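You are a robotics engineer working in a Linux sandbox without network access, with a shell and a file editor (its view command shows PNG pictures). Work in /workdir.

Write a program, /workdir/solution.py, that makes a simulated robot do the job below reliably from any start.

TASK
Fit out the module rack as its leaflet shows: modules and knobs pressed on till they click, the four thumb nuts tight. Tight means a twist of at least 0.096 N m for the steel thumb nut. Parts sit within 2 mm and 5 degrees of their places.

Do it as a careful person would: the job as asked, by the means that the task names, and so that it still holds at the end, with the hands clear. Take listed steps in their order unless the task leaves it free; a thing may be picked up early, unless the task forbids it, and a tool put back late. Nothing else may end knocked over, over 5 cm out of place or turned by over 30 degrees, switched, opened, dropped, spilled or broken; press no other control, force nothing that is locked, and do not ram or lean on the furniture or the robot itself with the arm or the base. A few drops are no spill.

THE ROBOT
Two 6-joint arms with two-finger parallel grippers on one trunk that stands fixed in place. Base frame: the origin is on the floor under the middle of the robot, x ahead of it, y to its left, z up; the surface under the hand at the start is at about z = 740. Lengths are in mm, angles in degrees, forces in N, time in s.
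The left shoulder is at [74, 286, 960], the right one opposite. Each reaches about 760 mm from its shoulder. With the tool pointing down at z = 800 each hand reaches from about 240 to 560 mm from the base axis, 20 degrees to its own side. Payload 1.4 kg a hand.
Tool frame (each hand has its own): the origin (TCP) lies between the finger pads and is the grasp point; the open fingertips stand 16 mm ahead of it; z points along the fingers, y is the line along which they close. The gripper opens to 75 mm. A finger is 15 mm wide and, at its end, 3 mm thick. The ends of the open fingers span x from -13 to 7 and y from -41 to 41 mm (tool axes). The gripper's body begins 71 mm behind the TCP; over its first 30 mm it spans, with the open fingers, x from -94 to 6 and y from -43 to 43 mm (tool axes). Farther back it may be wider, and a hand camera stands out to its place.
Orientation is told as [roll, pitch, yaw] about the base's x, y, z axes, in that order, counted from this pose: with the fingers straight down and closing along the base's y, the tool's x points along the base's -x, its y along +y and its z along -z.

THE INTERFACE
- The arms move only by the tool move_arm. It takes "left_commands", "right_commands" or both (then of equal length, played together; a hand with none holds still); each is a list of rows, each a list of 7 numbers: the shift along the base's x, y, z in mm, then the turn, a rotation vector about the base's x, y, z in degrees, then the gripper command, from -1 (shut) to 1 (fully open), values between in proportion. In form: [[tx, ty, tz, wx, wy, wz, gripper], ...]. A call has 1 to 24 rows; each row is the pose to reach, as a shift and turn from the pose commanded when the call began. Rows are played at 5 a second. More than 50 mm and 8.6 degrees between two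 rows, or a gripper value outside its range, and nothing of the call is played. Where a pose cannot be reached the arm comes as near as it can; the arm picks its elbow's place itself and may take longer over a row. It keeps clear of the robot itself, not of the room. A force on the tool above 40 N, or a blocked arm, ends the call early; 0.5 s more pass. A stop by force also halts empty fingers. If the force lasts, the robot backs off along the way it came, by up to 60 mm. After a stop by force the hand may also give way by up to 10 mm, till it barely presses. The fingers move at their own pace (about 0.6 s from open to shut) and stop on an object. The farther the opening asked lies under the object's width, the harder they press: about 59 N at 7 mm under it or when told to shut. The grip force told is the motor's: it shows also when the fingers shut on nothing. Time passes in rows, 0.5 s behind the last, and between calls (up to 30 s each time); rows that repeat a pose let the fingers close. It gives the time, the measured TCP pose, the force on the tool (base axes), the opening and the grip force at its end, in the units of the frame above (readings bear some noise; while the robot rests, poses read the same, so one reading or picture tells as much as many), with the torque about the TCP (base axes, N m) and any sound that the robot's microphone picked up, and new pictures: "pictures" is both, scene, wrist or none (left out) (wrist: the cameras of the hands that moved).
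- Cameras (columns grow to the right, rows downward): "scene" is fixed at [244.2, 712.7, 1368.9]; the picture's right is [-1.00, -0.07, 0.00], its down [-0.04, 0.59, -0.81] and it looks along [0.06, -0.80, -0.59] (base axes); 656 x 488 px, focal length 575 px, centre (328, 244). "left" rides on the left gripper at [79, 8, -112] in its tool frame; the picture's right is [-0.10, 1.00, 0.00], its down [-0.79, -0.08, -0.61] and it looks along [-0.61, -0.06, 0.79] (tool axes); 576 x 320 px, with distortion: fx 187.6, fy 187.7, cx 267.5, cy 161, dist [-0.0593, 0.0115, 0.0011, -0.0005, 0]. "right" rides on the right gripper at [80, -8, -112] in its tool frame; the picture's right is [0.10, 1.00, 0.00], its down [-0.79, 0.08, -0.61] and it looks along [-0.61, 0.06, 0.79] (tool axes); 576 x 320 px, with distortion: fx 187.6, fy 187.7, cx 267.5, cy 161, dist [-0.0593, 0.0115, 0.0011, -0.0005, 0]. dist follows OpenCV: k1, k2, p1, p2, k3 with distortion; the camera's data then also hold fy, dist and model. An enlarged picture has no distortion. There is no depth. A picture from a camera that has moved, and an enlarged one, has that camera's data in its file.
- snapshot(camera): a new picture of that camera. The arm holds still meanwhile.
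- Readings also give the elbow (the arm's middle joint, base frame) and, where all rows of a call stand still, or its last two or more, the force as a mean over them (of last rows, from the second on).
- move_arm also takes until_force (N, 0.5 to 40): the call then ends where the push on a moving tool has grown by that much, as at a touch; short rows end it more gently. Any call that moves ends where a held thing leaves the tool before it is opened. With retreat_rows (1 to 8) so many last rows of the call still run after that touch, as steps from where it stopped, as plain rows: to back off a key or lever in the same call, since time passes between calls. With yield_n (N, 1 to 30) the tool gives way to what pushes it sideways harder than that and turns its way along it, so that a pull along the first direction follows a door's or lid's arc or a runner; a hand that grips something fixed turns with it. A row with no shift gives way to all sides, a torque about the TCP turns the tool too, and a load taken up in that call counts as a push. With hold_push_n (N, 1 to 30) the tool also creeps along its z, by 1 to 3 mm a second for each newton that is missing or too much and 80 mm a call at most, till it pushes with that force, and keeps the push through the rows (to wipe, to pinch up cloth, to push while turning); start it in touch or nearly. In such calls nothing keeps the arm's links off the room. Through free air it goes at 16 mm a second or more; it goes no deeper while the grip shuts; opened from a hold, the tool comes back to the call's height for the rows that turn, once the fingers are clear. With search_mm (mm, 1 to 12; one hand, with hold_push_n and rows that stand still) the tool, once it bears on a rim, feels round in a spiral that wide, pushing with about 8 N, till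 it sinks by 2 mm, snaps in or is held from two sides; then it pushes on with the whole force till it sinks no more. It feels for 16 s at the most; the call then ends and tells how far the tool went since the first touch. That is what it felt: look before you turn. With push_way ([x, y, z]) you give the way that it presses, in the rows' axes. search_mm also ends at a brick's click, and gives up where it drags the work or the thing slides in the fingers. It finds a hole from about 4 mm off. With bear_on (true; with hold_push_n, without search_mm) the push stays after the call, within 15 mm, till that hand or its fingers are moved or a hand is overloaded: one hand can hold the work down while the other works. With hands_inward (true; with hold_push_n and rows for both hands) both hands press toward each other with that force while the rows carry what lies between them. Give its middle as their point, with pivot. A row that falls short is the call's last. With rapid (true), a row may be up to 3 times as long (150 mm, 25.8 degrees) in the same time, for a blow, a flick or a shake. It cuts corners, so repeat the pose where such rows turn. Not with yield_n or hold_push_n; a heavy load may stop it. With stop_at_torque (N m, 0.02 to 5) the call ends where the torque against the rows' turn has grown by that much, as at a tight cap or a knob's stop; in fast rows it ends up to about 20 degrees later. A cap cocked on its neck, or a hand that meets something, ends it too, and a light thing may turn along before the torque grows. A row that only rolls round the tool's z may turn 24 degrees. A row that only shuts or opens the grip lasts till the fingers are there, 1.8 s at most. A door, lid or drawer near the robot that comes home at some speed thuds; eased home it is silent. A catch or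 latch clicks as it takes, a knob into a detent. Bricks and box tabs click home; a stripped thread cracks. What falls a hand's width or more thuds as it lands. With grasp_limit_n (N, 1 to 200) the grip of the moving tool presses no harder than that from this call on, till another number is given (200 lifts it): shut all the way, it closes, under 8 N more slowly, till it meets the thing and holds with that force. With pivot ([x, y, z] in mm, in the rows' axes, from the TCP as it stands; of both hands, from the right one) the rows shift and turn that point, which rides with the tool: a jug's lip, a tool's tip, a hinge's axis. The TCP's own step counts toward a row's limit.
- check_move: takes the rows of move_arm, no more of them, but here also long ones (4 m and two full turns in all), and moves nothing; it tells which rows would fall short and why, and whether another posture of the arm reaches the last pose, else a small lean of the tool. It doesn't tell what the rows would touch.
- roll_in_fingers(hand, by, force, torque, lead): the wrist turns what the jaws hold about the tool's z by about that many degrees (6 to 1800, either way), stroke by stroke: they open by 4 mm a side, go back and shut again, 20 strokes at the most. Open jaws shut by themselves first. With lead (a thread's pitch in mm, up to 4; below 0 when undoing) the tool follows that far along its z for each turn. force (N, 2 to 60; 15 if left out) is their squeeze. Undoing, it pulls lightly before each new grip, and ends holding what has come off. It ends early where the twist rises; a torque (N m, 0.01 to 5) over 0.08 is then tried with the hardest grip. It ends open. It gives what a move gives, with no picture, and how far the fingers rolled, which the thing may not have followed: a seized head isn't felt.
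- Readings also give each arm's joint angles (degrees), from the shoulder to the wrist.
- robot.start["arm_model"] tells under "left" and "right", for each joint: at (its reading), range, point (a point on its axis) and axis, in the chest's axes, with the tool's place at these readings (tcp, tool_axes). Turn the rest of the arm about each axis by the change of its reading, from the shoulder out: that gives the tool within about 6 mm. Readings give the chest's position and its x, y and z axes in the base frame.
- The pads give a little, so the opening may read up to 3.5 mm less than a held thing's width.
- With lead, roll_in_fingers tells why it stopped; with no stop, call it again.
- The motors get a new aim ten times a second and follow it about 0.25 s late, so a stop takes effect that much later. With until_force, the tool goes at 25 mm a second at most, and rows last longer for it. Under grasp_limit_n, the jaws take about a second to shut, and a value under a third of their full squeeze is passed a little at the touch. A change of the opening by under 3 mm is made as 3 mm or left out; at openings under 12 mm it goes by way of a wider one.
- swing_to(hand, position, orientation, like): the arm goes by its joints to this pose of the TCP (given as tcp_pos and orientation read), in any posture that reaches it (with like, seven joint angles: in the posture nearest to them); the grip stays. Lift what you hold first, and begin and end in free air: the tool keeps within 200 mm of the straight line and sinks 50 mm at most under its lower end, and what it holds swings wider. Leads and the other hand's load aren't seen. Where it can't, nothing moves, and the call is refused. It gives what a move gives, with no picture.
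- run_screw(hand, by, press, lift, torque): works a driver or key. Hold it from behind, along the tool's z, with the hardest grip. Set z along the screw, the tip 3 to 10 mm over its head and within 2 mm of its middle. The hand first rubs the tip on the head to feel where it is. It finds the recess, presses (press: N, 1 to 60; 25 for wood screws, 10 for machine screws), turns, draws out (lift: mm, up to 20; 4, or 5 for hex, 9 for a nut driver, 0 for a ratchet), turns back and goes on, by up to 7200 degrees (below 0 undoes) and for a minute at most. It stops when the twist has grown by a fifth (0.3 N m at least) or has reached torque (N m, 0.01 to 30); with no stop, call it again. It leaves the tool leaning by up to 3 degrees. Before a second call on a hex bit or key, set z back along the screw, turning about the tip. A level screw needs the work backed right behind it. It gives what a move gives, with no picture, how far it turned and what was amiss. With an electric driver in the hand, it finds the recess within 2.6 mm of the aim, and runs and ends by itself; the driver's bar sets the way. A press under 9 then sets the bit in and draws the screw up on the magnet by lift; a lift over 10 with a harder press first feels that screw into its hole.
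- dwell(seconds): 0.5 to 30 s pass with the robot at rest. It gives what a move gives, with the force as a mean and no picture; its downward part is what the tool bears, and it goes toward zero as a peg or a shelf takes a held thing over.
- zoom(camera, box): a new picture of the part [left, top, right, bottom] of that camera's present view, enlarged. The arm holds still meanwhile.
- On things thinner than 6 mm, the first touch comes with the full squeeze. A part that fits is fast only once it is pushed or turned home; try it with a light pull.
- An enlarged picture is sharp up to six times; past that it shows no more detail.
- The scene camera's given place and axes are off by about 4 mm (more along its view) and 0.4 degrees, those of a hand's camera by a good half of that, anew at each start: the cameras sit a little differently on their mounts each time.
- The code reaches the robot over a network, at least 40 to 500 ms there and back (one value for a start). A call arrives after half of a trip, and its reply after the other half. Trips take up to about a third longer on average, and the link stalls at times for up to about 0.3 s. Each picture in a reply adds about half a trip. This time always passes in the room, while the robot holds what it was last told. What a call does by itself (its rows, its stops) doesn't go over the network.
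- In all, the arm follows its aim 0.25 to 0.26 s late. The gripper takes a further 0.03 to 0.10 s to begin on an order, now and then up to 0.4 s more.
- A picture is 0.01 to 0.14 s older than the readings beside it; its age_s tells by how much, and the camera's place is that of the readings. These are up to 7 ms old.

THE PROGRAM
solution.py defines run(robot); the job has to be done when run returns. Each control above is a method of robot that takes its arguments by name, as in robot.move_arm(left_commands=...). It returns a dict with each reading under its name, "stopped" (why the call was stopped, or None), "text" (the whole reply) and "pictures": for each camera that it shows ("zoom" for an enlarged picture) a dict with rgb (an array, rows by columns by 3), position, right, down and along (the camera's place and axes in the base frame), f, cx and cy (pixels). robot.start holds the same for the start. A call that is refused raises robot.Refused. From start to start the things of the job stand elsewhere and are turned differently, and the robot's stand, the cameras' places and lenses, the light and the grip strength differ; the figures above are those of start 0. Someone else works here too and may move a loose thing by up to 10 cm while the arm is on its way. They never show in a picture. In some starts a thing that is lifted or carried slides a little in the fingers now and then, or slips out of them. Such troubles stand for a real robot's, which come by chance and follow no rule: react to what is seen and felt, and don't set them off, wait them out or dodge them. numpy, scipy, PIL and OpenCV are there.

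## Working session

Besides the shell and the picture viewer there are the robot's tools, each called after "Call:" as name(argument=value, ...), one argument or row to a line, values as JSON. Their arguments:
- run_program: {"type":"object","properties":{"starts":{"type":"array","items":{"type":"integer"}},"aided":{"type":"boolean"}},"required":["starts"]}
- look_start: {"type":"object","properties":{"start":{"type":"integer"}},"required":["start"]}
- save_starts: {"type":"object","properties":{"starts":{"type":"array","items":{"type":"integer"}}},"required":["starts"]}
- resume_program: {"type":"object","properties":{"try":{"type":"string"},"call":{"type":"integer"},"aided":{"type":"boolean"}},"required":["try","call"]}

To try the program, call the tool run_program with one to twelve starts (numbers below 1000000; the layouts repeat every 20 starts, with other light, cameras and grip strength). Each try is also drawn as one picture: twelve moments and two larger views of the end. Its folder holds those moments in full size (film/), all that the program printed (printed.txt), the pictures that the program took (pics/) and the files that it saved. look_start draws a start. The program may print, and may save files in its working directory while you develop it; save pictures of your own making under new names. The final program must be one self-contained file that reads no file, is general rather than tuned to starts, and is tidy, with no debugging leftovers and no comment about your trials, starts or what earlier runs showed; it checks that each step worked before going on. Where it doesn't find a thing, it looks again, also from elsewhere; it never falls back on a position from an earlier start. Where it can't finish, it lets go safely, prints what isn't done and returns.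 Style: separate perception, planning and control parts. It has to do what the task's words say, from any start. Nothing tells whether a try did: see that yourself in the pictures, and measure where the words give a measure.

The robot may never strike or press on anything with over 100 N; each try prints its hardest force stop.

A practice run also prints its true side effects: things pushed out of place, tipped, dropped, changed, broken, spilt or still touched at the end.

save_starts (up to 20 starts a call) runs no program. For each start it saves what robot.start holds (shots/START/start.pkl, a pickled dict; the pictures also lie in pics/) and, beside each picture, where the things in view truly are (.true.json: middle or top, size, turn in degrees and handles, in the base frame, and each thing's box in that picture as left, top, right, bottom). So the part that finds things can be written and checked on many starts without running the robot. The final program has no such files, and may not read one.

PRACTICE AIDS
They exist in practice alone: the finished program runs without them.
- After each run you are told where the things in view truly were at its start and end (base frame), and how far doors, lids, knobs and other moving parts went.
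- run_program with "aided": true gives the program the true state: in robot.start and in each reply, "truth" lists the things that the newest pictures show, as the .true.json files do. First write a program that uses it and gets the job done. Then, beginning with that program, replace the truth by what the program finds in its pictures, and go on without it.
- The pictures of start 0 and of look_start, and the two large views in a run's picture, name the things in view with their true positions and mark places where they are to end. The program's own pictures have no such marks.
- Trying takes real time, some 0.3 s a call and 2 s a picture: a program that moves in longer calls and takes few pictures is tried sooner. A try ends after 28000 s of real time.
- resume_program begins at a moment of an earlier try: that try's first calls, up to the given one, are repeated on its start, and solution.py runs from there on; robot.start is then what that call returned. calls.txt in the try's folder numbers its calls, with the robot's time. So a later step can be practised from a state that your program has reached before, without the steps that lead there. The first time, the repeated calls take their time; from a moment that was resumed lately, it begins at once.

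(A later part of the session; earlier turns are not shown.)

```bash
cd /workdir; cat src/p0_geom.py src/p1_shape.py src/p2_view.py
```

```text
"""Fits out the module rack as its leaflet shows.

Sections: geometry and kinematics, shapes of the things, perception, planning, control, and the job.
Lengths are in mm and angles in radians, unless a name or a comment says degrees. A pose is a 4 x 4 matrix.
"""
import itertools

import cv2
import numpy as np
from scipy.spatial.transform import Rotation

# ======================================================================================================
# Geometry and kinematics
# ======================================================================================================

DEG = np.pi / 180
EX, EY, EZ = np.eye(3)
HANDS = ("left", "right")
SIDE = {"left": 1.0, "right": -1.0}


def rot(vector):
    return cv2.Rodrigues(np.asarray(vector, float))[0]


def rotvec(matrix):
    return Rotation.from_matrix(matrix).as_rotvec()


def unit(v):
    return v / (np.linalg.norm(v, axis=-1, keepdims=True) + 1e-12)


def pose(p=(0, 0, 0), R=np.eye(3)):
    T = np.eye(4)
    T[:3, :3], T[:3, 3] = R, p
    return T


def inverse(T):
    return pose(-T[:3, :3].T @ T[:3, 3], T[:3, :3].T)


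def carry(T, points):
    return np.asarray(points, float) @ T[:3, :3].T + T[:3, 3]


def shifted(T, shift):
    return pose(T[:3, 3] + shift, T[:3, :3])


def nudged(T, twist):
    """The pose shifted by twist[:3] and turned about its own origin by twist[3:], both in the outer axes."""
    return pose(T[:3, 3] + twist[:3], rot(twist[3:]) @ T[:3, :3])


def twist_to(A, B):
    return np.r_[B[:3, 3] - A[:3, 3], rotvec(B[:3, :3] @ A[:3, :3].T)]


def skew(v):
    return np.array([[0, -v[2], v[1]], [v[2], 0, -v[0]], [-v[1], v[0], 0]])


def lever(offset):
    """Turns a twist about one point into the same twist about a point that lies offset from it."""
    M = np.eye(6)
    M[:3, 3:] = -skew(offset)
    return M


def angle_between(a, b):
    return np.arccos(np.clip(unit(a) @ unit(b), -1, 1))


def turn_onto(a, b):
    """The shortest turn that takes direction a to direction b."""
    axis = np.cross(a, b)
    if np.linalg.norm(axis) < 1e-9:
        axis = np.cross(a, EX if abs(unit(a)[0]) < 0.9 else EY)
    return rot(unit(axis) * angle_between(a, b))


def wrapped(angle):
    return (angle + np.pi) % (2 * np.pi) - np.pi


def rots(axis, angles):
    """Turns about one coordinate axis (0, 1 or 2), for an array of angles."""
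    angles = np.asarray(angles, float)
    i, j = (axis + 1) % 3, (axis + 2) % 3
    R = np.zeros(angles.shape + (3, 3))
    R[..., axis, axis] = 1
    R[..., i, i] = R[..., j, j] = np.cos(angles)
    R[..., j, i] = np.sin(angles)
    R[..., i, j] = -R[..., j, i]
    return R


TOOL_DOWN = np.diag([-1.0, 1.0, -1.0])
TOOL_ON_WRIST = np.array([[0, 0, 1.0], [0, 1, 0], [-1, 0, 0]])
TCP_FROM_WRIST = np.array([44.0, 0.0, 166.3])
SHOULDER_OUT, SHOULDER_Z, UPPER_ARM, FOREARM, FOREARM_RISE, WRIST = 20.0, 960.0, 264.0, 245.0, 60.0, 74.0
# The joint ranges, less a reserve; the elbow is kept short of full stretch.
JOINT_LOW = np.array([-140, -84, -66, -86, -84, -115]) * DEG
JOINT_HIGH = np.array([140, 114, 82, 86.5, 84, 115]) * DEG


def tool_axes(yaw, tilt):
    """Tool axes with a level closing line. A positive tilt lowers the camera's side of the hand."""
    return rots(2, yaw) @ rots(1, -np.asarray(tilt, float)) @ TOOL_DOWN


def arm_base(hand):
    return np.array([60.0, 300.0 * SIDE[hand], 0.0])


def joint_frames(hand, q):
    """A point on each joint's axis, the axes, and the tool's pose."""
    turn = rots(2, q[0])
    upper, fore, wrist = (turn @ rots(1, a) for a in np.cumsum(q[1:4]))
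    hand_axes = wrist @ rots(2, q[4])
    R = hand_axes @ rots(0, q[5]) @ TOOL_ON_WRIST
    foot = arm_base(hand) + SHOULDER_Z * EZ
    shoulder = foot + SHOULDER_OUT * turn[:, 0]
    elbow = shoulder + UPPER_ARM * upper[:, 2]
    fore_end = elbow + fore @ [FOREARM, 0, FOREARM_RISE]
    centre = fore_end + WRIST * wrist[:, 0]
    points = np.array([foot, shoulder, elbow, fore_end, centre, centre])
    axes = np.array([EZ, turn[:, 1], turn[:, 1], turn[:, 1], wrist[:, 2], hand_axes[:, 0]])
    return points, axes, pose(centre + R @ TCP_FROM_WRIST, R)


def forward(hand, q):
    return joint_frames(hand, q)[2]


def jacobian(hand, q):
    points, axes, T = joint_frames(hand, q)
    return np.hstack([np.cross(axes, T[:3, 3] - points), axes]).T


def joints_for(hand, T):
    """Joint angles for one tool pose or a stack of them; NaN where the arm is too short."""
    R = T[..., :3, :3]
    centre = T[..., :3, 3] - R @ TCP_FROM_WRIST - arm_base(hand)
    q0 = np.arctan2(centre[..., 1], centre[..., 0])
    M = rots(2, -q0) @ R @ TOOL_ON_WRIST.T
    pitch = np.arctan2(-M[..., 2, 0], M[..., 0, 0])
    pitch = np.where(pitch < -np.pi / 2, pitch + 2 * np.pi, pitch)
    out = np.hypot(centre[..., 0], centre[..., 1]) - WRIST * np.cos(pitch) - SHOULDER_OUT
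    up = centre[..., 2] + WRIST * np.sin(pitch) - SHOULDER_Z
    lower = np.hypot(FOREARM, FOREARM_RISE)
    cosine = (out ** 2 + up ** 2 - UPPER_ARM ** 2 - lower ** 2) / (2 * UPPER_ARM * lower)
    bend = np.arccos(np.where(np.abs(cosine) <= 1, cosine, np.nan))
    q1 = np.arctan2(out, up) - np.arctan2(lower * np.sin(bend), UPPER_ARM + lower * np.cos(bend))
    q2 = bend + np.arctan2(FOREARM_RISE, FOREARM) - np.pi / 2
    return np.stack([q0, q1, q2, pitch - q1 - q2, np.arcsin(np.clip(M[..., 1, 0], -1, 1)),
                     np.arctan2(-M[..., 1, 2], M[..., 1, 1])], -1)


def joint_room(q):
    """How far the nearest joint is from its end; negative out of reach."""
    return np.nan_to_num(np.minimum(q - JOINT_LOW, JOINT_HIGH - q).min(-1), nan=-1.0)


# ======================================================================================================
# Shapes of the things
# ======================================================================================================

MATERIALS = ("any", "red", "blue", "yellow", "green", "brown", "wood", "grey", "dark", "steel")
MATERIAL = {name: k for k, name in enumerate(MATERIALS)}


class Shape:
    """A union of six-sided blocks and upright cylinders, with the edges by which it is found in a picture."""

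    def __init__(self):
        self.planes, self.block_material, self.corners = [], [], []
        self.cylinders, self.cylinder_material = [], []
        self.lines, self.rings, self.flanks = [], [], []

    def block(self, bottom, top, material, edges="all", fillet=0.0):
        """A block between two rectangles, each given as (x0, x1, y0, y1, z)."""
        v = np.array([[r[i], r[j], r[4]] for r in (bottom, top) for i, j in ((0, 2), (1, 2), (1, 3), (0, 3))], float)
        faces = [(3, 2, 1, 0), (4, 5, 6, 7)] + [(i, (i + 1) % 4, (i + 1) % 4 + 4, i + 4) for i in range(4)]
        normals = unit(np.array([np.cross(v[f[2]] - v[f[0]], v[f[3]] - v[f[1]]) for f in faces]))
        self.planes.append(np.c_[normals, [n @ v[f[0]] for n, f in zip(normals, faces)]])
        self.block_material.append(MATERIAL[material])
        self.corners.append(v)
        wanted = {"all": range(6), "none": [], "top": [1], "front": [5]}[edges]
        for a, b in itertools.combinations(range(6), 2):
            shared = sorted(set(faces[a]) & set(faces[b]))
            if len(shared) == 2 and (a in wanted or b in wanted):
                self.lines.append(np.r_[v[shared[0]], v[shared[1]], normals[a], normals[b], fillet])
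        return self

    def box(self, x, y, z, material, edges="all", fillet=0.0):
        x, y = sorted(x), sorted(y)
        return self.block((*x, *y, z[0]), (*x, *y, z[1]), material, edges, fillet)

    def cylinder(self, x, y, radius, z, material, edges=("top", "flank", "bottom")):
        self.cylinders.append((x, y, radius, z[0], z[1]))
        self.cylinder_material.append(MATERIAL[material])
        self.rings += [(x, y, radius, height) for name, height in zip(("bottom", "top"), z) if name in edges]
        if "flank" in edges:
            self.flanks.append((x, y, radius, z[0], z[1]))
        return self

    def done(self):
        self.planes = np.array(self.planes).reshape(-1, 6, 4)
        self.cylinders = np.array(self.cylinders, float).reshape(-1, 5)
        self.lines = np.array(self.lines).reshape(-1, 13)
        self.materials = np.array(self.block_material + self.cylinder_material)
        points = self.corners + [[(x - r, y - r, z0), (x + r, y + r, z1)] for x, y, r, z0, z1 in self.cylinders]
        self.low, self.high = np.vstack(points).min(0), np.vstack(points).max(0)
        self.middle, self.radius = (self.low + self.high) / 2, np.linalg.norm(self.high - self.low) / 2
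        return self

    def hits(self, origin, rays):
        """For unit rays from one point: the distance to the first hit, and that solid's number."""
        with np.errstate(divide="ignore", invalid="ignore"):
            rate = (rays @ self.planes[:, :, :3].reshape(-1, 3).T).reshape(len(rays), len(self.planes), 6)
            t = (self.planes[:, :, 3] - self.planes[:, :, :3] @ origin) / rate
            enter, leave = np.where(rate < 0, t, -np.inf).max(2), np.where(rate >= 0, t, np.inf).min(2)
            x, y, radius, z0, z1 = self.cylinders.T
            a = rays[:, :1] ** 2 + rays[:, 1:2] ** 2
            b = rays[:, :1] * (origin[0] - x) + rays[:, 1:2] * (origin[1] - y)
            root = np.sqrt(b * b - a * ((origin[0] - x) ** 2 + (origin[1] - y) ** 2 - radius ** 2))
            t0, t1 = (z0 - origin[2]) / rays[:, 2:], (z1 - origin[2]) / rays[:, 2:]
            enter = np.hstack([enter, np.maximum((-b - root) / a, np.minimum(t0, t1))])
            leave = np.hstack([leave, np.minimum((-b + root) / a, np.maximum(t0, t1))])
            enter = np.where((enter <= leave) & (enter > 0), enter, np.inf)
        return enter.min(1), enter.argmin(1)

    def distance(self, points):
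        """About how far each point lies outside the shape; negative inside."""
        out = points @ self.planes[:, :, :3].reshape(-1, 3).T - self.planes[:, :, 3].ravel()
        out = out.reshape(len(points), len(self.planes), 6)
        blocks = np.sqrt((np.maximum(out, 0) ** 2).sum(2)) + np.minimum(out.max(2), 0)
        x, y, radius, z0, z1 = self.cylinders.T
        side = np.hypot(points[:, :1] - x, points[:, 1:2] - y) - radius
        end = np.maximum(z0 - points[:, 2:], points[:, 2:] - z1)
        cylinders = np.hypot(np.maximum(side, 0), np.maximum(end, 0)) + np.minimum(np.maximum(side, end), 0)
        return np.hstack([blocks, cylinders]).min(1)

    def edge_points(self, eye, spacing):
        """Points on the edges that face the eye, their tangents, and the step from a sharp edge to its fillet."""
        points, tangents, steps = [np.zeros((0, 3))], [np.zeros((0, 3))], [np.zeros((0, 3))]
        for line in self.lines:
            a, b, n1, n2, fillet = line[:3], line[3:6], line[6:9], line[9:12], line[12]
            facing, length = (int(n1 @ (eye - a) > 0) + int(n2 @ (eye - a) > 0)), np.linalg.norm(b - a)
            count = int(length / spacing)
            if facing == 0 or count == 0 or (facing == 2 and fillet > 0):
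                continue
            p = a + np.outer((np.arange(count) + 0.5) / count, b - a)
            outward = unit(np.cross(b - a, eye - a))
            outward *= np.sign(outward @ (n1 + n2))
            points.append(p)
            tangents.append(np.tile((b - a) / length, (count, 1)))
            steps.append(np.tile(fillet * (outward - n1 - n2), (count, 1)))
        for x, y, radius, z in self.rings:
            angles = np.linspace(0, 2 * np.pi, max(8, int(9 * radius / spacing)), endpoint=False)
            outward = np.c_[np.cos(angles), np.sin(angles), 0 * angles]
            points.append([x, y, z] + radius * outward)
            tangents.append(outward @ skew(EZ).T)
            steps.append(0 * outward)
        for x, y, radius, z0, z1 in self.flanks:
            count = max(1, int(1.4 * (z1 - z0) / spacing))
            heights = z0 + (z1 - z0) * (np.arange(count) + 0.5) / count
            toward = np.arctan2(eye[1] - y, eye[0] - x)
            half = np.arccos(min(1.0, radius / np.hypot(eye[0] - x, eye[1] - y)))
            for a in (toward - half, toward + half):
                points.append([x + radius * np.cos(a), y + radius * np.sin(a), 0] + np.outer(heights, EZ))
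                tangents.append(np.tile(EZ, (count, 1)))
                steps.append(np.zeros((count, 3)))
        return np.vstack(points), np.vstack(tangents), np.vstack(steps)


# ======================================================================================================
# Perception: pictures and edges
# ======================================================================================================

# Hue and its spread in degrees, and the least saturation, of the coloured materials in white light.
HUES = {"red": (1, 9, 0.40), "blue": (216, 20, 0.30), "yellow": (48, 6.5, 0.50), "green": (122, 24, 0.25),
        "brown": (16, 14, 0.20), "wood": (33, 8, 0.25)}


def material_odds(rgb):
    """How well each white-balanced colour suits each material, from 0 to 1; the materials are the last axis."""
    flat = np.ascontiguousarray(rgb, np.float32).reshape(-1, 1, 3)
    hue, saturation, value = cv2.cvtColor(np.maximum(flat, 0), cv2.COLOR_RGB2HSV)[:, 0].T
    chroma = saturation * value
    odds = np.ones((len(flat), len(MATERIALS)), np.float32)
    for name, (middle, spread, least) in HUES.items():
        off = (hue - middle + 180) % 360 - 180
        odds[:, MATERIAL[name]] = (np.exp(-0.5 * off ** 2 / (spread ** 2 + (120 / (chroma + 2)) ** 2))
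                                   * np.clip(0.5 + (chroma / (value + 6) - least) / 0.3, 0, 1))
    plain = np.clip(0.5 + (0.27 - chroma / (value + 20)) / 0.25, 0, 1)
    odds[:, MATERIAL["grey"]] = plain
    odds[:, MATERIAL["dark"]] = np.maximum(plain, np.clip(1.5 - value / 40, 0, 1)) * np.clip(2 - value / 90, 0.2, 1)
    return odds.reshape(rgb.shape[:-1] + (len(MATERIALS),))


class Picture:
    """A picture free of distortion and colour cast, and the pose of its camera (x right, y down, z along)."""

    def __init__(self, data, white=np.ones(3)):
        self.f, self.centre = float(data["f"]), np.array([data["cx"], data["cy"]], float) - PIXEL_MIDDLE
        image = np.asarray(data["rgb"])
        if data.get("dist") is not None:
            K = np.array([[self.f, 0, self.centre[0]], [0, self.f, self.centre[1]], [0, 0, 1]])
            lens = K.copy()
            lens[1, 1] = data.get("fy", self.f)
            image = cv2.undistort(image, lens, np.asarray(data["dist"], float), None, K)
        self.image = (image / white).astype(np.float32)
        self.size = np.array(image.shape[1::-1])
        U, _, V = np.linalg.svd(np.array([data["right"], data["down"], data["along"]], float).T)
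        self.told = pose(data["position"], U @ V)
        self.T = self.told

    def project(self, points):
        """Pixels and depths of points."""
        local = carry(inverse(self.T), points)
        return self.centre + self.f * local[..., :2] / np.maximum(local[..., 2:], 1e-3), local[..., 2]

    def rays(self, pixels):
        pixels = np.asarray(pixels, float)
        flat = (pixels - self.centre) / self.f
        return unit(np.concatenate([flat, np.ones(pixels.shape[:-1] + (1,))], -1) @ self.T[:3, :3].T)

    def on_level(self, pixels, z):
        rays = self.rays(pixels)
        return self.T[:3, 3] + rays * ((z - self.T[2, 3]) / np.minimum(rays[..., 2:], -1e-3))

    def holds(self, pixels, margin=0.0):
        return ((pixels >= margin) & (pixels <= self.size - 1 - margin)).all(-1)

    def at(self, pixels, image=None):
        pixels = np.asarray(pixels, np.float32)
        return cv2.remap(self.image if image is None else image, pixels[..., 0], pixels[..., 1], cv2.INTER_LINEAR,
                         borderMode=cv2.BORDER_REPLICATE)


PIXEL_MIDDLE = 0.5


def cast(origin, rays, solids):
    """Traces unit rays through (shape, pose) pairs: distance, pair's number, solid's number and material."""
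    distance = np.full(len(rays), np.inf)
    owner, part, material = np.full(len(rays), -1), np.full(len(rays), -1), np.zeros(len(rays), int)
    for k, (shape, T) in enumerate(solids):
        to_middle = carry(T, shape.middle) - origin
        gap = to_middle @ to_middle - shape.radius ** 2
        near = np.flatnonzero(rays @ to_middle > np.sqrt(gap)) if gap > 0 else np.arange(len(rays))
        if len(near):
            t, solid = shape.hits(carry(inverse(T), origin), rays[near] @ T[:3, :3])
            closer = t < distance[near]
            near, solid = near[closer], solid[closer]
            distance[near], owner[near], part[near], material[near] = t[closer], k, solid, shape.materials[solid]
    return distance, owner, part, material


class Edges:
    """Points on the visible edges of some solids, each with the likely places of that edge across it."""

    CHOICES = 3

    def __init__(self, picture, solids, wanted, reach):
        self.picture = picture
        eye = picture.T[:3, 3]
        found = []
        for k in wanted:
            shape, T = solids[k]
            span = max(np.linalg.norm(carry(T, shape.middle) - eye), 0.8 * shape.radius)
            spacing = np.clip(9 * span / picture.f, shape.radius / 40, shape.radius / 6)
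            points, tangents, steps = shape.edge_points(carry(inverse(T), eye), spacing)
            found.append((carry(T, points), tangents @ T[:3, :3].T, points + steps, np.full(len(points), k)))
        points, tangents, local, owner = (np.concatenate(column) for column in zip(*found))
        pixels, depth = picture.project(points)
        along = picture.project(points + 0.1 * tangents)[0] - pixels
        keep = picture.holds(pixels, 6) & (depth > 30) & (np.linalg.norm(along, axis=1) * depth > 0.02 * picture.f)
        points, local, owner, pixels, along = points[keep], local[keep], owner[keep], pixels[keep], unit(along[keep])
        normal = np.c_[-along[:, 1], along[:, 0]]
        probes = pixels + np.array([0, -2, 2, -5, 5])[:, None, None] * normal
        distance, hit, part, material = (a.reshape(5, -1) for a in
                                         cast(eye, picture.rays(probes.reshape(-1, 2)), solids))
        range_ = np.linalg.norm(points - eye, axis=1)
        shown = (distance[0] > range_ - 0.4) & ~((distance[3:] < range_ - 12) & (hit[3:] != owner)).any(0)
        outline = np.abs(np.minimum(distance[1], 5e3) - np.minimum(distance[2], 5e3)) > 4 + 12 * range_ / picture.f
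        crease = (material[1] == material[2]) & ~outline
        shown &= ~(crease & ((hit[1] != hit[2]) | (part[1] != part[2])))
        self.local, self.owner, self.normal, self.range = local[shown], owner[shown], normal[shown], range_[shown]
        self.trust = np.where(material[1] == material[2], np.where(crease, 0.3, 0.6), 1.0)[shown]
        self.pixels = picture.project(self.points([T for _, T in solids]))[0]
        self.offset, self.strength = self.search(material[1][shown], material[2][shown], int(np.ceil(reach)))

    def points(self, poses):
        T = np.asarray(poses)[self.owner]
        return np.einsum("nij,nj->ni", T[:, :3, :3], self.local) + T[:, :3, 3]

    def search(self, before, after, reach):
        """The best steps in colour along each normal, judged by the materials that belong on both sides."""
        count = len(self.pixels)
        if count == 0:
            return np.zeros((0, self.CHOICES)), np.zeros((0, self.CHOICES))
        across = np.arange(-reach - 4, reach + 5)
        line = self.pixels[:, None] + across[None, :, None] * self.normal[:, None]
        tangent = np.c_[self.normal[:, 1], -self.normal[:, 0]][:, None]
        profile = sum(self.picture.at(line + k * tangent) for k in (-1.5, -0.5, 0.5, 1.5)) / 4
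        width = profile.shape[1] - 6
        one, two, three = (profile[:, 3 + k:3 + k + width] - profile[:, 3 - k:3 - k + width] for k in (1, 2, 3))
        step = np.linalg.norm(0.55 * one + 0.35 * two + 0.1 * three, axis=2)
        near, far = (profile[:, :width] + profile[:, 1:width + 1]) / 2, (profile[:, 5:-1] + profile[:, 6:]) / 2
        rows = np.arange(count)
        suits = (0.1 + 0.9 * material_odds(near)[rows, :, before]) * (0.1 + 0.9 * material_odds(far)[rows, :, after])
        contrast = step / (6 + 0.12 * (near + far).mean(2))
        score = (suits * contrast ** 2 / (1 + contrast ** 2))[:, 1:-1]
        left, middle, right = step[:, :-2], step[:, 1:-1], step[:, 2:]
        score = score * ((middle > left) & (middle >= right)) * self.picture.holds(line[:, 4:-4], 2)
        exact = across[4:-4] + 0.5 * (left - right) / np.minimum(left - 2 * middle + right, -1e-6)
        best = np.argsort(-score, axis=1)[:, :self.CHOICES]
        strength = np.take_along_axis(score, best, 1)
        return np.where(strength > 0, np.take_along_axis(exact, best, 1), 0.0), strength

    def moved(self, poses):
        """How far each point has moved along its normal, the points, and the rate of that move per mm."""
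        picture, points = self.picture, self.points(poses)
        pixels, depth = picture.project(points)
        slant = -((pixels - picture.centre) * self.normal).sum(1) / picture.f
        rate = (np.c_[self.normal, slant] * (picture.f / np.maximum(depth, 1))[:, None]) @ picture.T[:3, :3].T
        return ((pixels - self.pixels) * self.normal).sum(1), points, rate

    def match(self, moved, sigma):
        """Each point's miss of its likeliest edge, and the weight of that match."""
        miss = self.offset - moved[:, None]
        odds = self.strength * np.exp(-0.5 * (miss / np.reshape(sigma, (-1, 1))) ** 2)
        total = odds.sum(1)
        return (odds * miss).sum(1) / (total + 1e-9), total / (total + 0.12)
```

```bash
cd /workdir; cat src/cal_models.py src/x_base.py tmp/D.json; echo; cat tmp/lib.py tmp/cal1.py tmp/cal2.py tmp/cal5.py
```

```text
D=dict(pl=68,pw=20.5,pz=52,pt=2,hx=-60,hr=3.3,d1=-26,d1r=15.5,d2=46,d2r=13.5,sr=3,sz=65,cr=4.5,cz=54,hc=7,ht=3.5,hw=13,hz=73,bl=49.5,bw=19,bz=6,fi=20,ft=3,fit=3,
  cb=1,cy0=86,cy1=98,cx=71,ch=63,ri=50.5,ro=68,rz=56,sx=-60,pitch=43,str=2.5,stz=72,dt=1.2,dz=54,tw=16,tz0=41,tz1=52,px=19,py=13,pzz=7,fl=4,
  Lr=10.8,Sr=7.85,kh=17,kc=1.5,Lc=7,Sc=5,nr=9.4,nh=13,nz=4,ncr=7,nhr=2.6,bx=165,by=320)
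import os,json
if os.path.exists('/workdir/tmp/D.json'): D.update(json.load(open('/workdir/tmp/D.json')))
def module_shape(c,D=D):
    s=Shape(); d=type('d',(),D)
    s.box((-d.pl,d.pl),(-d.pw,d.pw),(d.pz-d.pt,d.pz),c)
    s.box((-d.bl,d.bl),(-d.bw,d.bw),(d.bz,d.pz-d.pt),c)
    for k in (-1,1):
        s.block((*sorted((k*(d.fi+d.fit),k*(d.bl-d.ft))),-d.bw+d.ft,d.bw-d.ft,0),(*sorted((k*d.fi,k*d.bl)),-d.bw,d.bw,d.bz),c)
    s.box((d.hc-d.ht,d.hc+d.ht),(-d.hw,d.hw),(d.pz,d.hz),'steel',fillet=1.5)
    s.cylinder(d.hx,0,d.hr,(d.pz-.1,d.pz+.03),'any',('top',))
    for x,r in ((d.d1,d.d1r),(d.d2,d.d2r)):
        s.cylinder(x,0,r,(d.pz,d.pz+.03),'dark',('top',))
        s.cylinder(x,0,d.cr,(d.pz,d.cz),'steel',('top',))
        s.cylinder(x,0,d.sr,(d.cz,d.sz),'steel',('top','flank'))
    return s.done()
def rack_shape(D=D):
    s=Shape(); d=type('d',(),D)
    for k in (-1,1):
        s.box((-d.cx,d.cx),(k*d.cy0,k*d.cy1),(d.cb,d.ch),'brown',fillet=2)
        s.box((k*d.ri,k*d.ro),(-d.cy0,d.cy0),(0,d.rz),'grey')
    s.box((-d.ri,d.ri),(-d.cy0,d.cy0),(0,d.fl),'grey','none')
    for k in (-1,0,1): s.box((-d.ri,d.ri),(k*d.pitch-d.dt,k*d.pitch+d.dt),(0,d.dz),'grey','top')
    for k,c in zip((1.5,.5,-.5,-1.5),('red','blue','yellow','green')):
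        y=k*d.pitch
        s.cylinder(d.sx,y,d.str,(d.rz,d.stz),'steel',('top','flank'))
        s.box((-d.ro-.4,-d.ro),(y-d.tw,y+d.tw),(d.tz0,d.tz1),c,'front')
        s.box((-d.px,d.px),(y-d.py,y+d.py),(d.fl,d.pzz),'green','top')
    return s.done()
def knob_shape(c,big,D=D):
    s=Shape(); d=type('d',(),D); r=d.Lr if big else d.Sr
    s.cylinder(0,0,r,(0,d.kh-d.kc),c); s.cylinder(0,0,r-d.kc,(d.kh-d.kc,d.kh-.1),c,())
    s.cylinder(0,0,d.Lc if big else d.Sc,(d.kh-.1,d.kh),'steel',('top',)); s.cylinder(0,0,3.2,(-.03,0),'dark',('bottom',))
    return s.done()
def nut_shape(D=D):
    s=Shape(); d=type('d',(),D)
    s.cylinder(0,0,d.nr,(d.nz,d.nh),'steel'); s.cylinder(0,0,d.ncr,(0,d.nz),'steel',('flank','bottom')); s.cylinder(0,0,d.nhr,(-.03,d.nh+.03),'dark',('top','bottom'))
    return s.done()
def board_shape(D=D):
    return Shape().box((-D['bx'],D['bx']),(-D['by'],D['by']),(-10,0),'grey','top').done()
def table_shape(): return Shape().box((-215,500),(-900,900),(-40,-10),'wood','none').done()
def hand_shape(opening):
    s=Shape(); g=opening/2
    for k in (-1,1):
        for (x0,x1,y0,y1,z),(a0,a1,b0,b1,c) in [((-18,10,-1.5,8,-5),(-12,10,-1.5,5,18)),((-50,10,-1.5,22,-45),(-18,10,-1.5,8,-5)),((-94,10,-1.5,34,-71),(-50,10,-1.5,22,-45))]:
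            s.block((x0,x1,*sorted((k*(g+y0),k*(g+y1))),z),(a0,a1,*sorted((k*(g+b0),k*(g+b1))),c),'dark','none')
    s.box((-94,12),(-46,46),(-101,-66),'dark','none')
    return s.done()
import numpy as np, cv2, pickle, time
from scipy.spatial.transform import Rotation as Ro
np.set_printoptions(precision=1,suppress=True,linewidth=200)
R0=np.diag([-1.,1,-1])
def rv(v): return Ro.from_rotvec(np.radians(v)).as_matrix()
def lg(R): return np.degrees(Ro.from_matrix(R).as_rotvec())
def ori(rpy): return Ro.from_euler('xyz',rpy,degrees=True).as_matrix()@R0
def tool(yaw=0,tilt=0,roll=0): return rv([0,0,yaw])@rv([0,-tilt,0])@rv([roll,0,0])@R0
RT=np.array([[0,0,1.],[0,1,0],[-1,0,0]])
BY={'left':300.,'right':-300.}
def fk(h,q):
    t=np.radians(q); a2=t[1]; a3=t[1]+t[2]; a4=a3+t[3]
    r=20+264*np.sin(a2)+245*np.cos(a3)+60*np.sin(a3)+74*np.cos(a4)
    z=960+264*np.cos(a2)-245*np.sin(a3)+60*np.cos(a3)-74*np.sin(a4)
    R=rv([0,0,q[0]])@rv([0,np.degrees(a4),0])@rv([0,0,q[4]])@rv([q[5],0,0])@RT
    W=np.array([60+r*np.cos(t[0]),BY[h]+r*np.sin(t[0]),z])
    return W+166.3*R[:,2]+44*R[:,0],R
def ik(h,p,R):
    W=p-166.3*R[:,2]-44*R[:,0]
    t1=np.arctan2(W[1]-BY[h],W[0]-60); M=rv([0,0,-np.degrees(t1)])@R@RT.T
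    t5=np.arcsin(M[1,0]); ph=np.arctan2(-M[2,0],M[0,0]); t6=np.arctan2(-M[1,2],M[1,1])
    r=np.hypot(W[1]-BY[h],W[0]-60)-74*np.cos(ph)-20; z=W[2]+74*np.sin(ph)-960
    L1,L2=264,np.hypot(245,60); c=(r*r+z*z-L1*L1-L2*L2)/(2*L1*L2)
    if c>1: return None
    e=np.arccos(c); t2=np.arctan2(r,z)-np.arctan2(L2*np.sin(e),L1+L2*np.cos(e)); t3=e+np.arctan2(60,245)-np.pi/2
    return np.degrees([t1,t2,t3,ph-t2-t3,t5,t6])
def okq(q): return q is not None and -58<q[2]<83 and abs(q[3])<86 and abs(q[4])<86 and abs(q[5])<116 and -86<q[1]<116
def qread(h,j):
    s=1 if h=='right' else -1
    return np.array([s*j[0],j[1],j[3]-90,j[4],-s*(j[5]-90),s*j[6]])
class Bot:
    def __init__(s,robot):
        s.r=robot; s.last=robot.start; s.log=[]; s.n=0
        s.cmd={h:s.pose(h) for h in ('left','right')}; s.grip={'left':1.,'right':1.}
        s.log.append(('start',{},s.strip(robot.start),0,dict(s.cmd)))
    def strip(s,r):
        d={k:v for k,v in r.items() if k!='pictures'}
        d['pictures']={c:{k:v for k,v in p.items() if k!='rgb'} for c,p in r.get('pictures',{}).items()}
        return d
    def pose(s,h): return np.array(s.last[h+'_tcp_pos']),ori(s.last[h+'_orientation'])
    def call(s,name,**kw):
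        r=getattr(s.r,name)(**kw); s.n+=1
        if 'left_tcp_pos' in r: s.last=r
        s.log.append((name,kw,s.strip(r),s.n,dict(s.cmd)))
        return r
    def save(s): pickle.dump(s.log,open('log.pkl','wb'))
    def play(s,h,poses,g=None,**kw):
        if g is not None: s.grip[h]=g
        for i in range(0,len(poses),24):
            p0,Rc=s.cmd[h]
            rows=[[float(x) for x in [*(p-p0),*lg(R@Rc.T),s.grip[h]]] for p,R in poses[i:i+24]]
            s.cmd[h]=poses[i:i+24][-1]
            r=s.call('move_arm',**{h+'_commands':rows},**kw)
            ex=[k for k in r if 'reach' in k]
            if r['stopped'] or ex:
                print('STOP',r['stopped'],[r[k] for k in ex]); s.cmd[h]=s.pose(h); break
        return r
    def go(s,h,p=None,R=None,g=None,step=40,astep=7,hold=0,**kw):
        p0,Rc=s.cmd[h]
        p=p0 if p is None else np.array(p,float); R=Rc if R is None else R
        d=p-p0; w=lg(R@Rc.T)
        n=max(1,int(np.ceil(max(np.linalg.norm(d)/step,np.linalg.norm(w)/astep))))
        return s.play(h,[(p0+d*k/n,rv(w*k/n)@Rc) for k in range(1,n+1)]+[(p,R)]*hold,g,**kw)
    def goq(s,h,q,g=None,**kw):
        q0=ik(h,*s.cmd[h]); n=1
        while True:
            P=[fk(h,q0+(q-q0)*k/n) for k in range(n+1)]
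            if all(np.linalg.norm(a[0]-b[0])<45 and np.linalg.norm(lg(a[1]@b[1].T))<8 for a,b in zip(P,P[1:])): break
            n+=1
        return s.play(h,P[1:],g,**kw)
    def goj(s,h,p,R,**kw):
        q=ik(h,np.array(p,float),R)
        if not okq(q): print('unreachable',p,q); return None
        return s.goq(h,q,**kw)
    def rel(s,h,d=(0,0,0),w=(0,0,0),**kw):
        p,R=s.cmd[h]; return s.go(h,p+np.array(d),rv(w)@R,**kw)
    def show(s,h,tag=''):
        p,R=s.pose(h); pc,Rc=s.cmd[h]
        print(tag,h[0],'t=%.1f'%s.last['clock'],'p',p,'err',p-pc,lg(R@Rc.T),'F',np.array(s.last[h+'_contact_force']),'M',s.last[h+'_moment'],'op',s.last[h+'_opening'],s.last[h+'_grip_force'])
    def zoom(s,cam,k,c=(267,161)):
        w,hh=(576/k,320/k) if cam!='scene' else (656/k,488/k)
        return s.call('zoom',camera=cam,box=[int(c[0]-w/2),int(c[1]-hh/2),int(c[0]+w/2),int(c[1]+hh/2)])
    def zs(s,P,k):
        c=s.r.start['pictures']['scene']; d=np.array(P)-c['position']; z=d@c['along']
        u=c['cx']+c['f']*(d@c['right'])/z; v=c['cy']+c['f']*(d@c['down'])/z
        return s.zoom('scene',k,(np.clip(u,328/k+1,655-328/k),np.clip(v,244/k+1,487-244/k)))
{"pl": 67.8, "pw": 20.1, "pz": 53, "pt": 2.9, "hx": -60, "hr": 3.35, "d1": -26, "d1r": 15.45, "d2": 46, "d2r": 13.45, "sr": 3, "sz": 65.3, "cr": 4.6, "cz": 54.8, "hc": 7, "ht": 3.9, "hw": 12.9, "hz": 72.9, "bl": 49.75, "bw": 18.6, "bz": 6.1, "fi": 19, "ft": 1.8, "fit": 2, "cb": 4.8, "cy0": 84, "cy1": 98, "cx": 70.9, "ch": 65.4, "ri": 50.9, "ro": 68.8, "rz": 62, "sx": -60, "pitch": 42, "str": 2.2, "stz": 74, "dt": 1.5, "dz": 58, "tw": 16.1, "tz0": 44, "tz1": 58, "px": 18, "py": 11.8, "pzz": 16.8, "fl": 10, "Lr": 10.6, "Sr": 7.75, "kh": 17.3, "kc": 1.25, "Lc": 6.5, "Sc": 4.8, "nr": 9.15, "nh": 12.8, "nz": 3.6, "ncr": 6.6, "nhr":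 2.5, "bx": 164.4, "by": 319.3}
import sys,glob,pickle,json,os
for f in ['p0_geom','p1_shape','cal_models','p2_view']: exec(open(f'/workdir/src/{f}.py').read())
np.set_printoptions(precision=2,suppress=True,linewidth=200)
def load(run):
    L=pickle.load(open(run+'/log.pkl','rb')); files=sorted(glob.glob(run+'/pics/*.png')); files=[f for f in files if '/000_' not in f]
    out=[]; k=0; last=L[0][2]
    for name,kw,r,n,cmd in L[1:]:
        if 'left_tcp_pos' in r: last=r
        for c,p in r['pictures'].items():
            out.append(dict(cam=kw['camera'],zoom=name=='zoom',data=p,file=files[k],read=last,truth=r.get('truth'),cmd=cmd)); k+=1
    return L,out
def pic(e,white=None):
    d=dict(e['data']); d['rgb']=cv2.imread(e['file'])[:,:,::-1]; return Picture(d,np.ones(3) if white is None else white)
def readpose(r,h): return pose(r[h+'_tcp_pos'],Rotation.from_euler('xyz',r[h+'_orientation'],degrees=True).as_matrix()@TOOL_DOWN)
def draw(p,solids,wanted,sc=1,reach=3,gain=1):
    E=Edges(p,solids,wanted,reach); im=np.clip(p.image[:,:,::-1]*gain,0,255).astype(np.uint8); im=cv2.resize(im,None,fx=sc,fy=sc,interpolation=cv2.INTER_CUBIC)
    miss,w=E.match(np.zeros(len(E.pixels)),1.0)
    for px,ww in zip(E.pixels,w):
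        cv2.circle(im,tuple(np.round(((px+.5)*sc-.5)*16).astype(int)),16,(0,255,0) if ww>.4 else (255,0,255),-1,cv2.LINE_AA,4)
    return im
exec(open('/workdir/tmp/lib.py').read())
def bodies(truth,rack,D):
    S={'rack':(rack_shape(D),pose(rack)),'board':(board_shape(D),pose(rack-[60,0,0])),'table':(table_shape(),pose(rack-[60,0,0]))}
    seen=set()
    for t in truth:
        n=t['name']; c=np.array(t['centre']); key=(n,tuple(c))
        if key in seen: continue
        seen.add(key)
        if n.endswith('module'):
            sh=module_shape(n.split()[0],D)
            if t['tilt']<3: S[n]=(sh,pose([c[0],c[1],750]))
            else:
                S[n]=(sh,None,c,t['yaw'])
        elif n.endswith('knob') and t['tilt']<3: S[n]=(knob_shape(n.split()[1],n[0]=='l',D),pose([c[0],c[1],t['foot_top_z'][0]]))
        elif n.endswith('nut') and t['tilt']<3: S[n+str(len(S))]=(nut_shape(D),pose([c[0],c[1],750]))
    return S
def fitcam(p,solids,wanted,sig=(5,.01),reaches=(12,6,3),pivot=None):
    T0=p.T.copy(); W=np.diag([1/sig[0]**2]*3+[1/sig[1]**2]*3)
    for reach in reaches:
        E=Edges(p,solids,wanted,reach); poses=[T for _,T in solids]
        if len(E.pixels)<10: return 0,None
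        for s in np.geomspace(reach*.7,max(.7,reach/6),7):
            m,P,rate=E.moved(poses); miss,w=E.match(m,s); w=w*E.trust/s**2*.2
            J=-np.c_[rate,np.cross(P-p.T[:3,3],rate)]
            H=J.T@(J*w[:,None])
            p.T=nudged(p.T,np.linalg.solve(H+W,J.T@(w*miss)-W@twist_to(T0,p.T)))
    m,P,rate=E.moved(poses); miss,w=E.match(m,1.0)
    return (w*E.trust).sum()/E.trust.sum(),H
def white_of(p,solids):
    g=np.stack(np.meshgrid(np.arange(5,p.size[0],10),np.arange(5,p.size[1],10)),-1).reshape(-1,2)
    d,o,_,m=cast(p.T[:3,3],p.rays(g),solids); c=p.image[g[o==1,1],g[o==1,0]]+1
    w=np.median(c/c.mean(1,keepdims=True),0); return w
if __name__=='__main__':
  ims=[]
  for run,rack in [('runs/005_start7',[511,20,750]),('runs/005_start10',[561,-30,750]),('runs/005_start12',[511,-30,750]),('runs/005_start17',[461,-30,750])]:
    L,P=load(run); rack=np.array(rack,float)
    S=bodies(L[0][2]['truth'],rack,D); S={k:v for k,v in S.items() if v[1] is not None}
    solids=list(S.values()); wanted=[k for k,n in enumerate(S) if n!='table']
    p=pic(P[0]); w=white_of(p,solids); p=pic(P[0],w); print(w,fitcam(p,solids,wanted,reaches=(8,4,3))[0]); T=p.T
    for e in P[1:3]:
        p=pic(e,w); p.T=T; print(fitcam(p,solids,wanted,reaches=(6,3))[0],twist_to(p.told,p.T)*[1,1,1,57,57,57]); T=p.T
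    ims.append(draw(p,solids,wanted,gain=1.5))
  cv2.imwrite('tmp/a.png',np.vstack([np.hstack(ims[:2]),np.hstack(ims[2:])]))
exec(open('/workdir/tmp/cal1.py').read().split("if __name__")[0])
def coarse(p,solids,span=8):
    g=np.stack(np.meshgrid(np.arange(3,p.size[0],7),np.arange(3,p.size[1],7)),-1).reshape(-1,2)
    rays=p.rays(g); d,o,_,m=cast(p.T[:3,3],rays,solids); k=(o>=0)&(o!=len(solids)-1)&(m!=MATERIAL['steel'])&(m!=0)
    loc=rays[k]@p.T[:3,:3]; m=m[k]
    lo=np.log(.2+material_odds(cv2.GaussianBlur(p.image,(0,0),1.5))); cnt=np.bincount(m,minlength=10); wt=1/np.sqrt(cnt[m])
    hand=(o==len(solids)-1).reshape(-1,len(np.arange(3,p.size[0],7))); hand=cv2.resize(hand.astype(np.uint8),tuple(p.size),interpolation=0)>0
    best=np.zeros(3)
    for sp,st in ((span,2),(1.4,.7)):
        a=np.arange(-sp,sp+.01,st)*DEG; G=best+np.stack(np.meshgrid(a,a,a),-1).reshape(-1,3)
        Rs=Rotation.from_rotvec(G).as_matrix(); l=np.einsum('nj,gjk->gnk',loc,Rs)
        px=np.round(p.centre+p.f*l[...,:2]/l[...,2:]).astype(int); ok=p.holds(px); px=np.clip(px,0,p.size-1); ok&=~hand[px[...,1],px[...,0]]
        sc=(np.where(ok,lo[px[...,1],px[...,0],m],-.5)*wt).sum(1); best=G[sc.argmax()]
    p.T=pose(p.T[:3,3],p.T[:3,:3]@rot(best))
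def lying(sh,c,yaw):
    for y in (yaw+90,yaw-90):
        for k in (1,-1):
            R=rots(2,y*DEG)@rots(0,k*88*DEG); yield pose(c-R@[0,0,36.5],R)
def fitbody(p,solids,k,reaches=(6,3),sig=(2,.03)):
    solids=list(solids); T0=solids[k][1]; W=np.diag([1/sig[0]**2]*3+[1/sig[1]**2]*3)
    for reach in reaches:
        E=Edges(p,solids,[k],reach)
        if len(E.pixels)<10: return 0,T0
        for s in np.geomspace(reach*.7,max(.7,reach/6),6):
            poses=[T for _,T in solids]; T=poses[k]
            m,P,rate=E.moved(poses); miss,w=E.match(m,s); w=w*E.trust/s**2*.2
            J=np.c_[rate,np.cross(P-T[:3,3],rate)]
            solids[k]=(solids[k][0],nudged(T,np.linalg.solve(J.T@(J*w[:,None])+W,J.T@(w*miss)-W@twist_to(T0,T))))
    m,P,rate=E.moved([T for _,T in solids]); miss,w=E.match(m,1.0)
    return (w*E.trust).sum()/E.trust.sum(),solids[k][1]
if __name__=='__main__':
  data=[]
  for run,rack in [('runs/005_start7',[511,20,750]),('runs/005_start10',[561,-30,750]),('runs/005_start12',[511,-30,750]),('runs/005_start17',[461,-30,750]),('runs/006_start1',[461,20,750]),('runs/006_start17',[461,-30,750]),('runs/006_start21',[461,20,750])]:
    L,P=load(run); rack=np.array(rack,float)
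    S0=bodies(L[0][2]['truth'],rack,D); S={k:v for k,v in S0.items() if v[1] is not None}
    solids=list(S.values()); wanted=[k for k,n in enumerate(S) if n!='table']
    p=pic(P[0]); w=white_of(p,solids); p=pic(P[0],w); fitcam(p,solids,wanted,reaches=(8,4,3)); T=p.T
    for n,v in S0.items():
        if v[1] is None:
            r=[fitbody(p,solids+[(v[0],Tl)],len(solids)) for Tl in lying(v[0],v[2],v[3])]
            print(n,v[3],[round(x[0],2) for x in r]); S[n]=(v[0],max(r,key=lambda x:x[0])[1])
    solids=list(S.values()); wanted=[k for k,n in enumerate(S) if n!='table']
    views=[]; W={}
    for e in P[1:]:
        if e['cam']=='scene':
            if '005' in run or e is P[1]: views.append(dict(e=e,w=w,T=T,cam='scene'))
            continue
        h=e['cam']; Tt=readpose(e['read'],h); hs=hand_shape(e['read'][h+'_opening'])
        if not e['zoom']:
            p=pic(e); W[h]=W.get(h,[])+[white_of(p,solids)]; ww=np.median(W[h],0); p=pic(e,ww); ct=inverse(p.told)@Tt
            coarse(p,solids+[(hs,Tt)])
            for reach in ((8,5),(3,)): sc,H=fitcam(p,solids+[(hs,p.T@ct)],wanted,sig=(8,.05),reaches=reach)
            Tw=p.T; sc0=sc
        else:
            p=pic(e,ww); p.T=Tw; sc,H=fitcam(p,solids+[(hs,p.T@ct)],wanted,sig=(2,.01),reaches=(5,3))
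            views.append(dict(e=e,w=ww,T=p.T,T1=Tw,cam=h,ct=ct,sc=sc,sc0=sc0))
            if '006_start17' in run: print(h[0],e['file'][-12:-9],'%.2f %.2f'%(sc0,sc),twist_to(Tt,p.T@ct)*[1,1,1,57.3,57.3,57.3],twist_to(Tw,p.T)*[1,1,1,57.3,57.3,57.3])
    data.append(dict(run=run,names=list(S),poses=[v[1] for v in S.values()],views=views))
  pickle.dump(data,open('tmp/cal.pkl','wb'))
exec(open('/workdir/tmp/lib.py').read())
out=pickle.load(open('tmp/cal4.pkl','rb'))
def feats(o,sets):
    h=o['h'];q=o['q'];J=jacobian(h,q);P,A,T=joint_frames(h,q);R=T[:3,:3];F=[];S=[];N=[]
    def add(n,cols,s): F.extend(cols); S.extend(np.broadcast_to(s,len(cols))); N.extend([n+str(i) for i in range(len(cols))])
    if 'j' in sets: add('j',list(J.T),2*DEG)
    if 't' in sets: add('t',list(np.kron(np.eye(2),R).T),[4,4,4,.3*DEG,.3*DEG,.3*DEG])
    if 'T' in sets: add('T',list(np.kron(np.eye(2),R).T),[8,8,8,3*DEG,3*DEG,3*DEG])
    if 'b' in sets: add('b',list(lever(T[:3,3]-[400,0,850]).T),[6,6,6,3*DEG,3*DEG,3*DEG])
    if 'g' in sets:
        lumps=[((P[1]+P[2])/2,1.2,1),((P[2]+P[3])/2,1.0,2),((P[3]+P[4])/2,.5,3),(P[4],.4,4),(carry(T,[-40,0,-90]),.7,5)]
        tau=np.array([sum(m*9.81e-3*np.cross(c-P[i],-EZ)@A[i] for c,m,k in lumps if k>=i) for i in range(6)])
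        add('g',[J[:,i]*tau[i] for i in range(1,6)],np.array([.3,.3,1,1,1])*DEG)
        if 'G' in sets: add('G',[J[:,i]*np.tanh(tau[i]/.1) for i in range(3,6)],.5*DEG)
    if 'p' in sets: add('p',[J[:,i]*np.clip((o['qc']-q)[i]/(.3*DEG),-1,1) for i in range(6)],.3*DEG)
    if 's' in sets: add('s',[J[:,i]*q[i] for i in range(6)],.02)
    if 'l' in sets: add('l',[np.r_[v,0,0,0] for v in (unit(P[2]-P[1]),unit(P[3]-P[2]),unit(P[4]-P[3]),A[1],rots(2,q[0])[:,0])],4)
    if 'a' in sets: add('a',[lever(T[:3,3]-P[i])@np.r_[0,0,0,v] for i in (1,2,3,4) for v in (unit(np.cross(A[i],P[i]-P[i-1])),unit(P[i]-P[i-1]))],1*DEG)
    return np.array(F).T,np.array(S),N
for sets in ['jt','jtb','jT','jtg','jtgp','jtbg','jtbgp','jTbgp','jTbgpG','jTbgpl','jTbgps','jTbgpla']:
    res=[];line=[]
    for run in sorted(set(o['run'] for o in out)):
        for h in HANDS:
            O=[o for o in out if o['run']==run and o['h']==h and min(o['sc'])>.45]
            Hs=[];bs=[];X=[]
            for o in O:
                F,S,N=feats(o,sets); y=twist_to(o['Tr'],o['Tt']); Lv=lever(o['Tt'][:3,3]-o['Tc'][:3,3]); C=Lv@np.linalg.inv(o['H'])@Lv.T+np.diag([.3]*3+[.1*DEG]*3)**2; W=np.linalg.inv(C)
                Hs.append(F.T@W@F); bs.append(F.T@W@y); X.append((F,y))
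            H=sum(Hs)+np.diag(S**-2.); b=sum(bs)
            res+=[y-F@np.linalg.solve(H-Hi,b-bi) for (F,y),Hi,bi in zip(X,Hs,bs)]
            th=np.linalg.solve(H,b); line.append(th/np.where(S<1,DEG,1))
    res=np.array(res)*[1,1,1,57.3,57.3,57.3]; print(sets,len(res),res.std(0))
    if sets in sys.argv[1:]: print(N); print(np.array(line).round(1))
```

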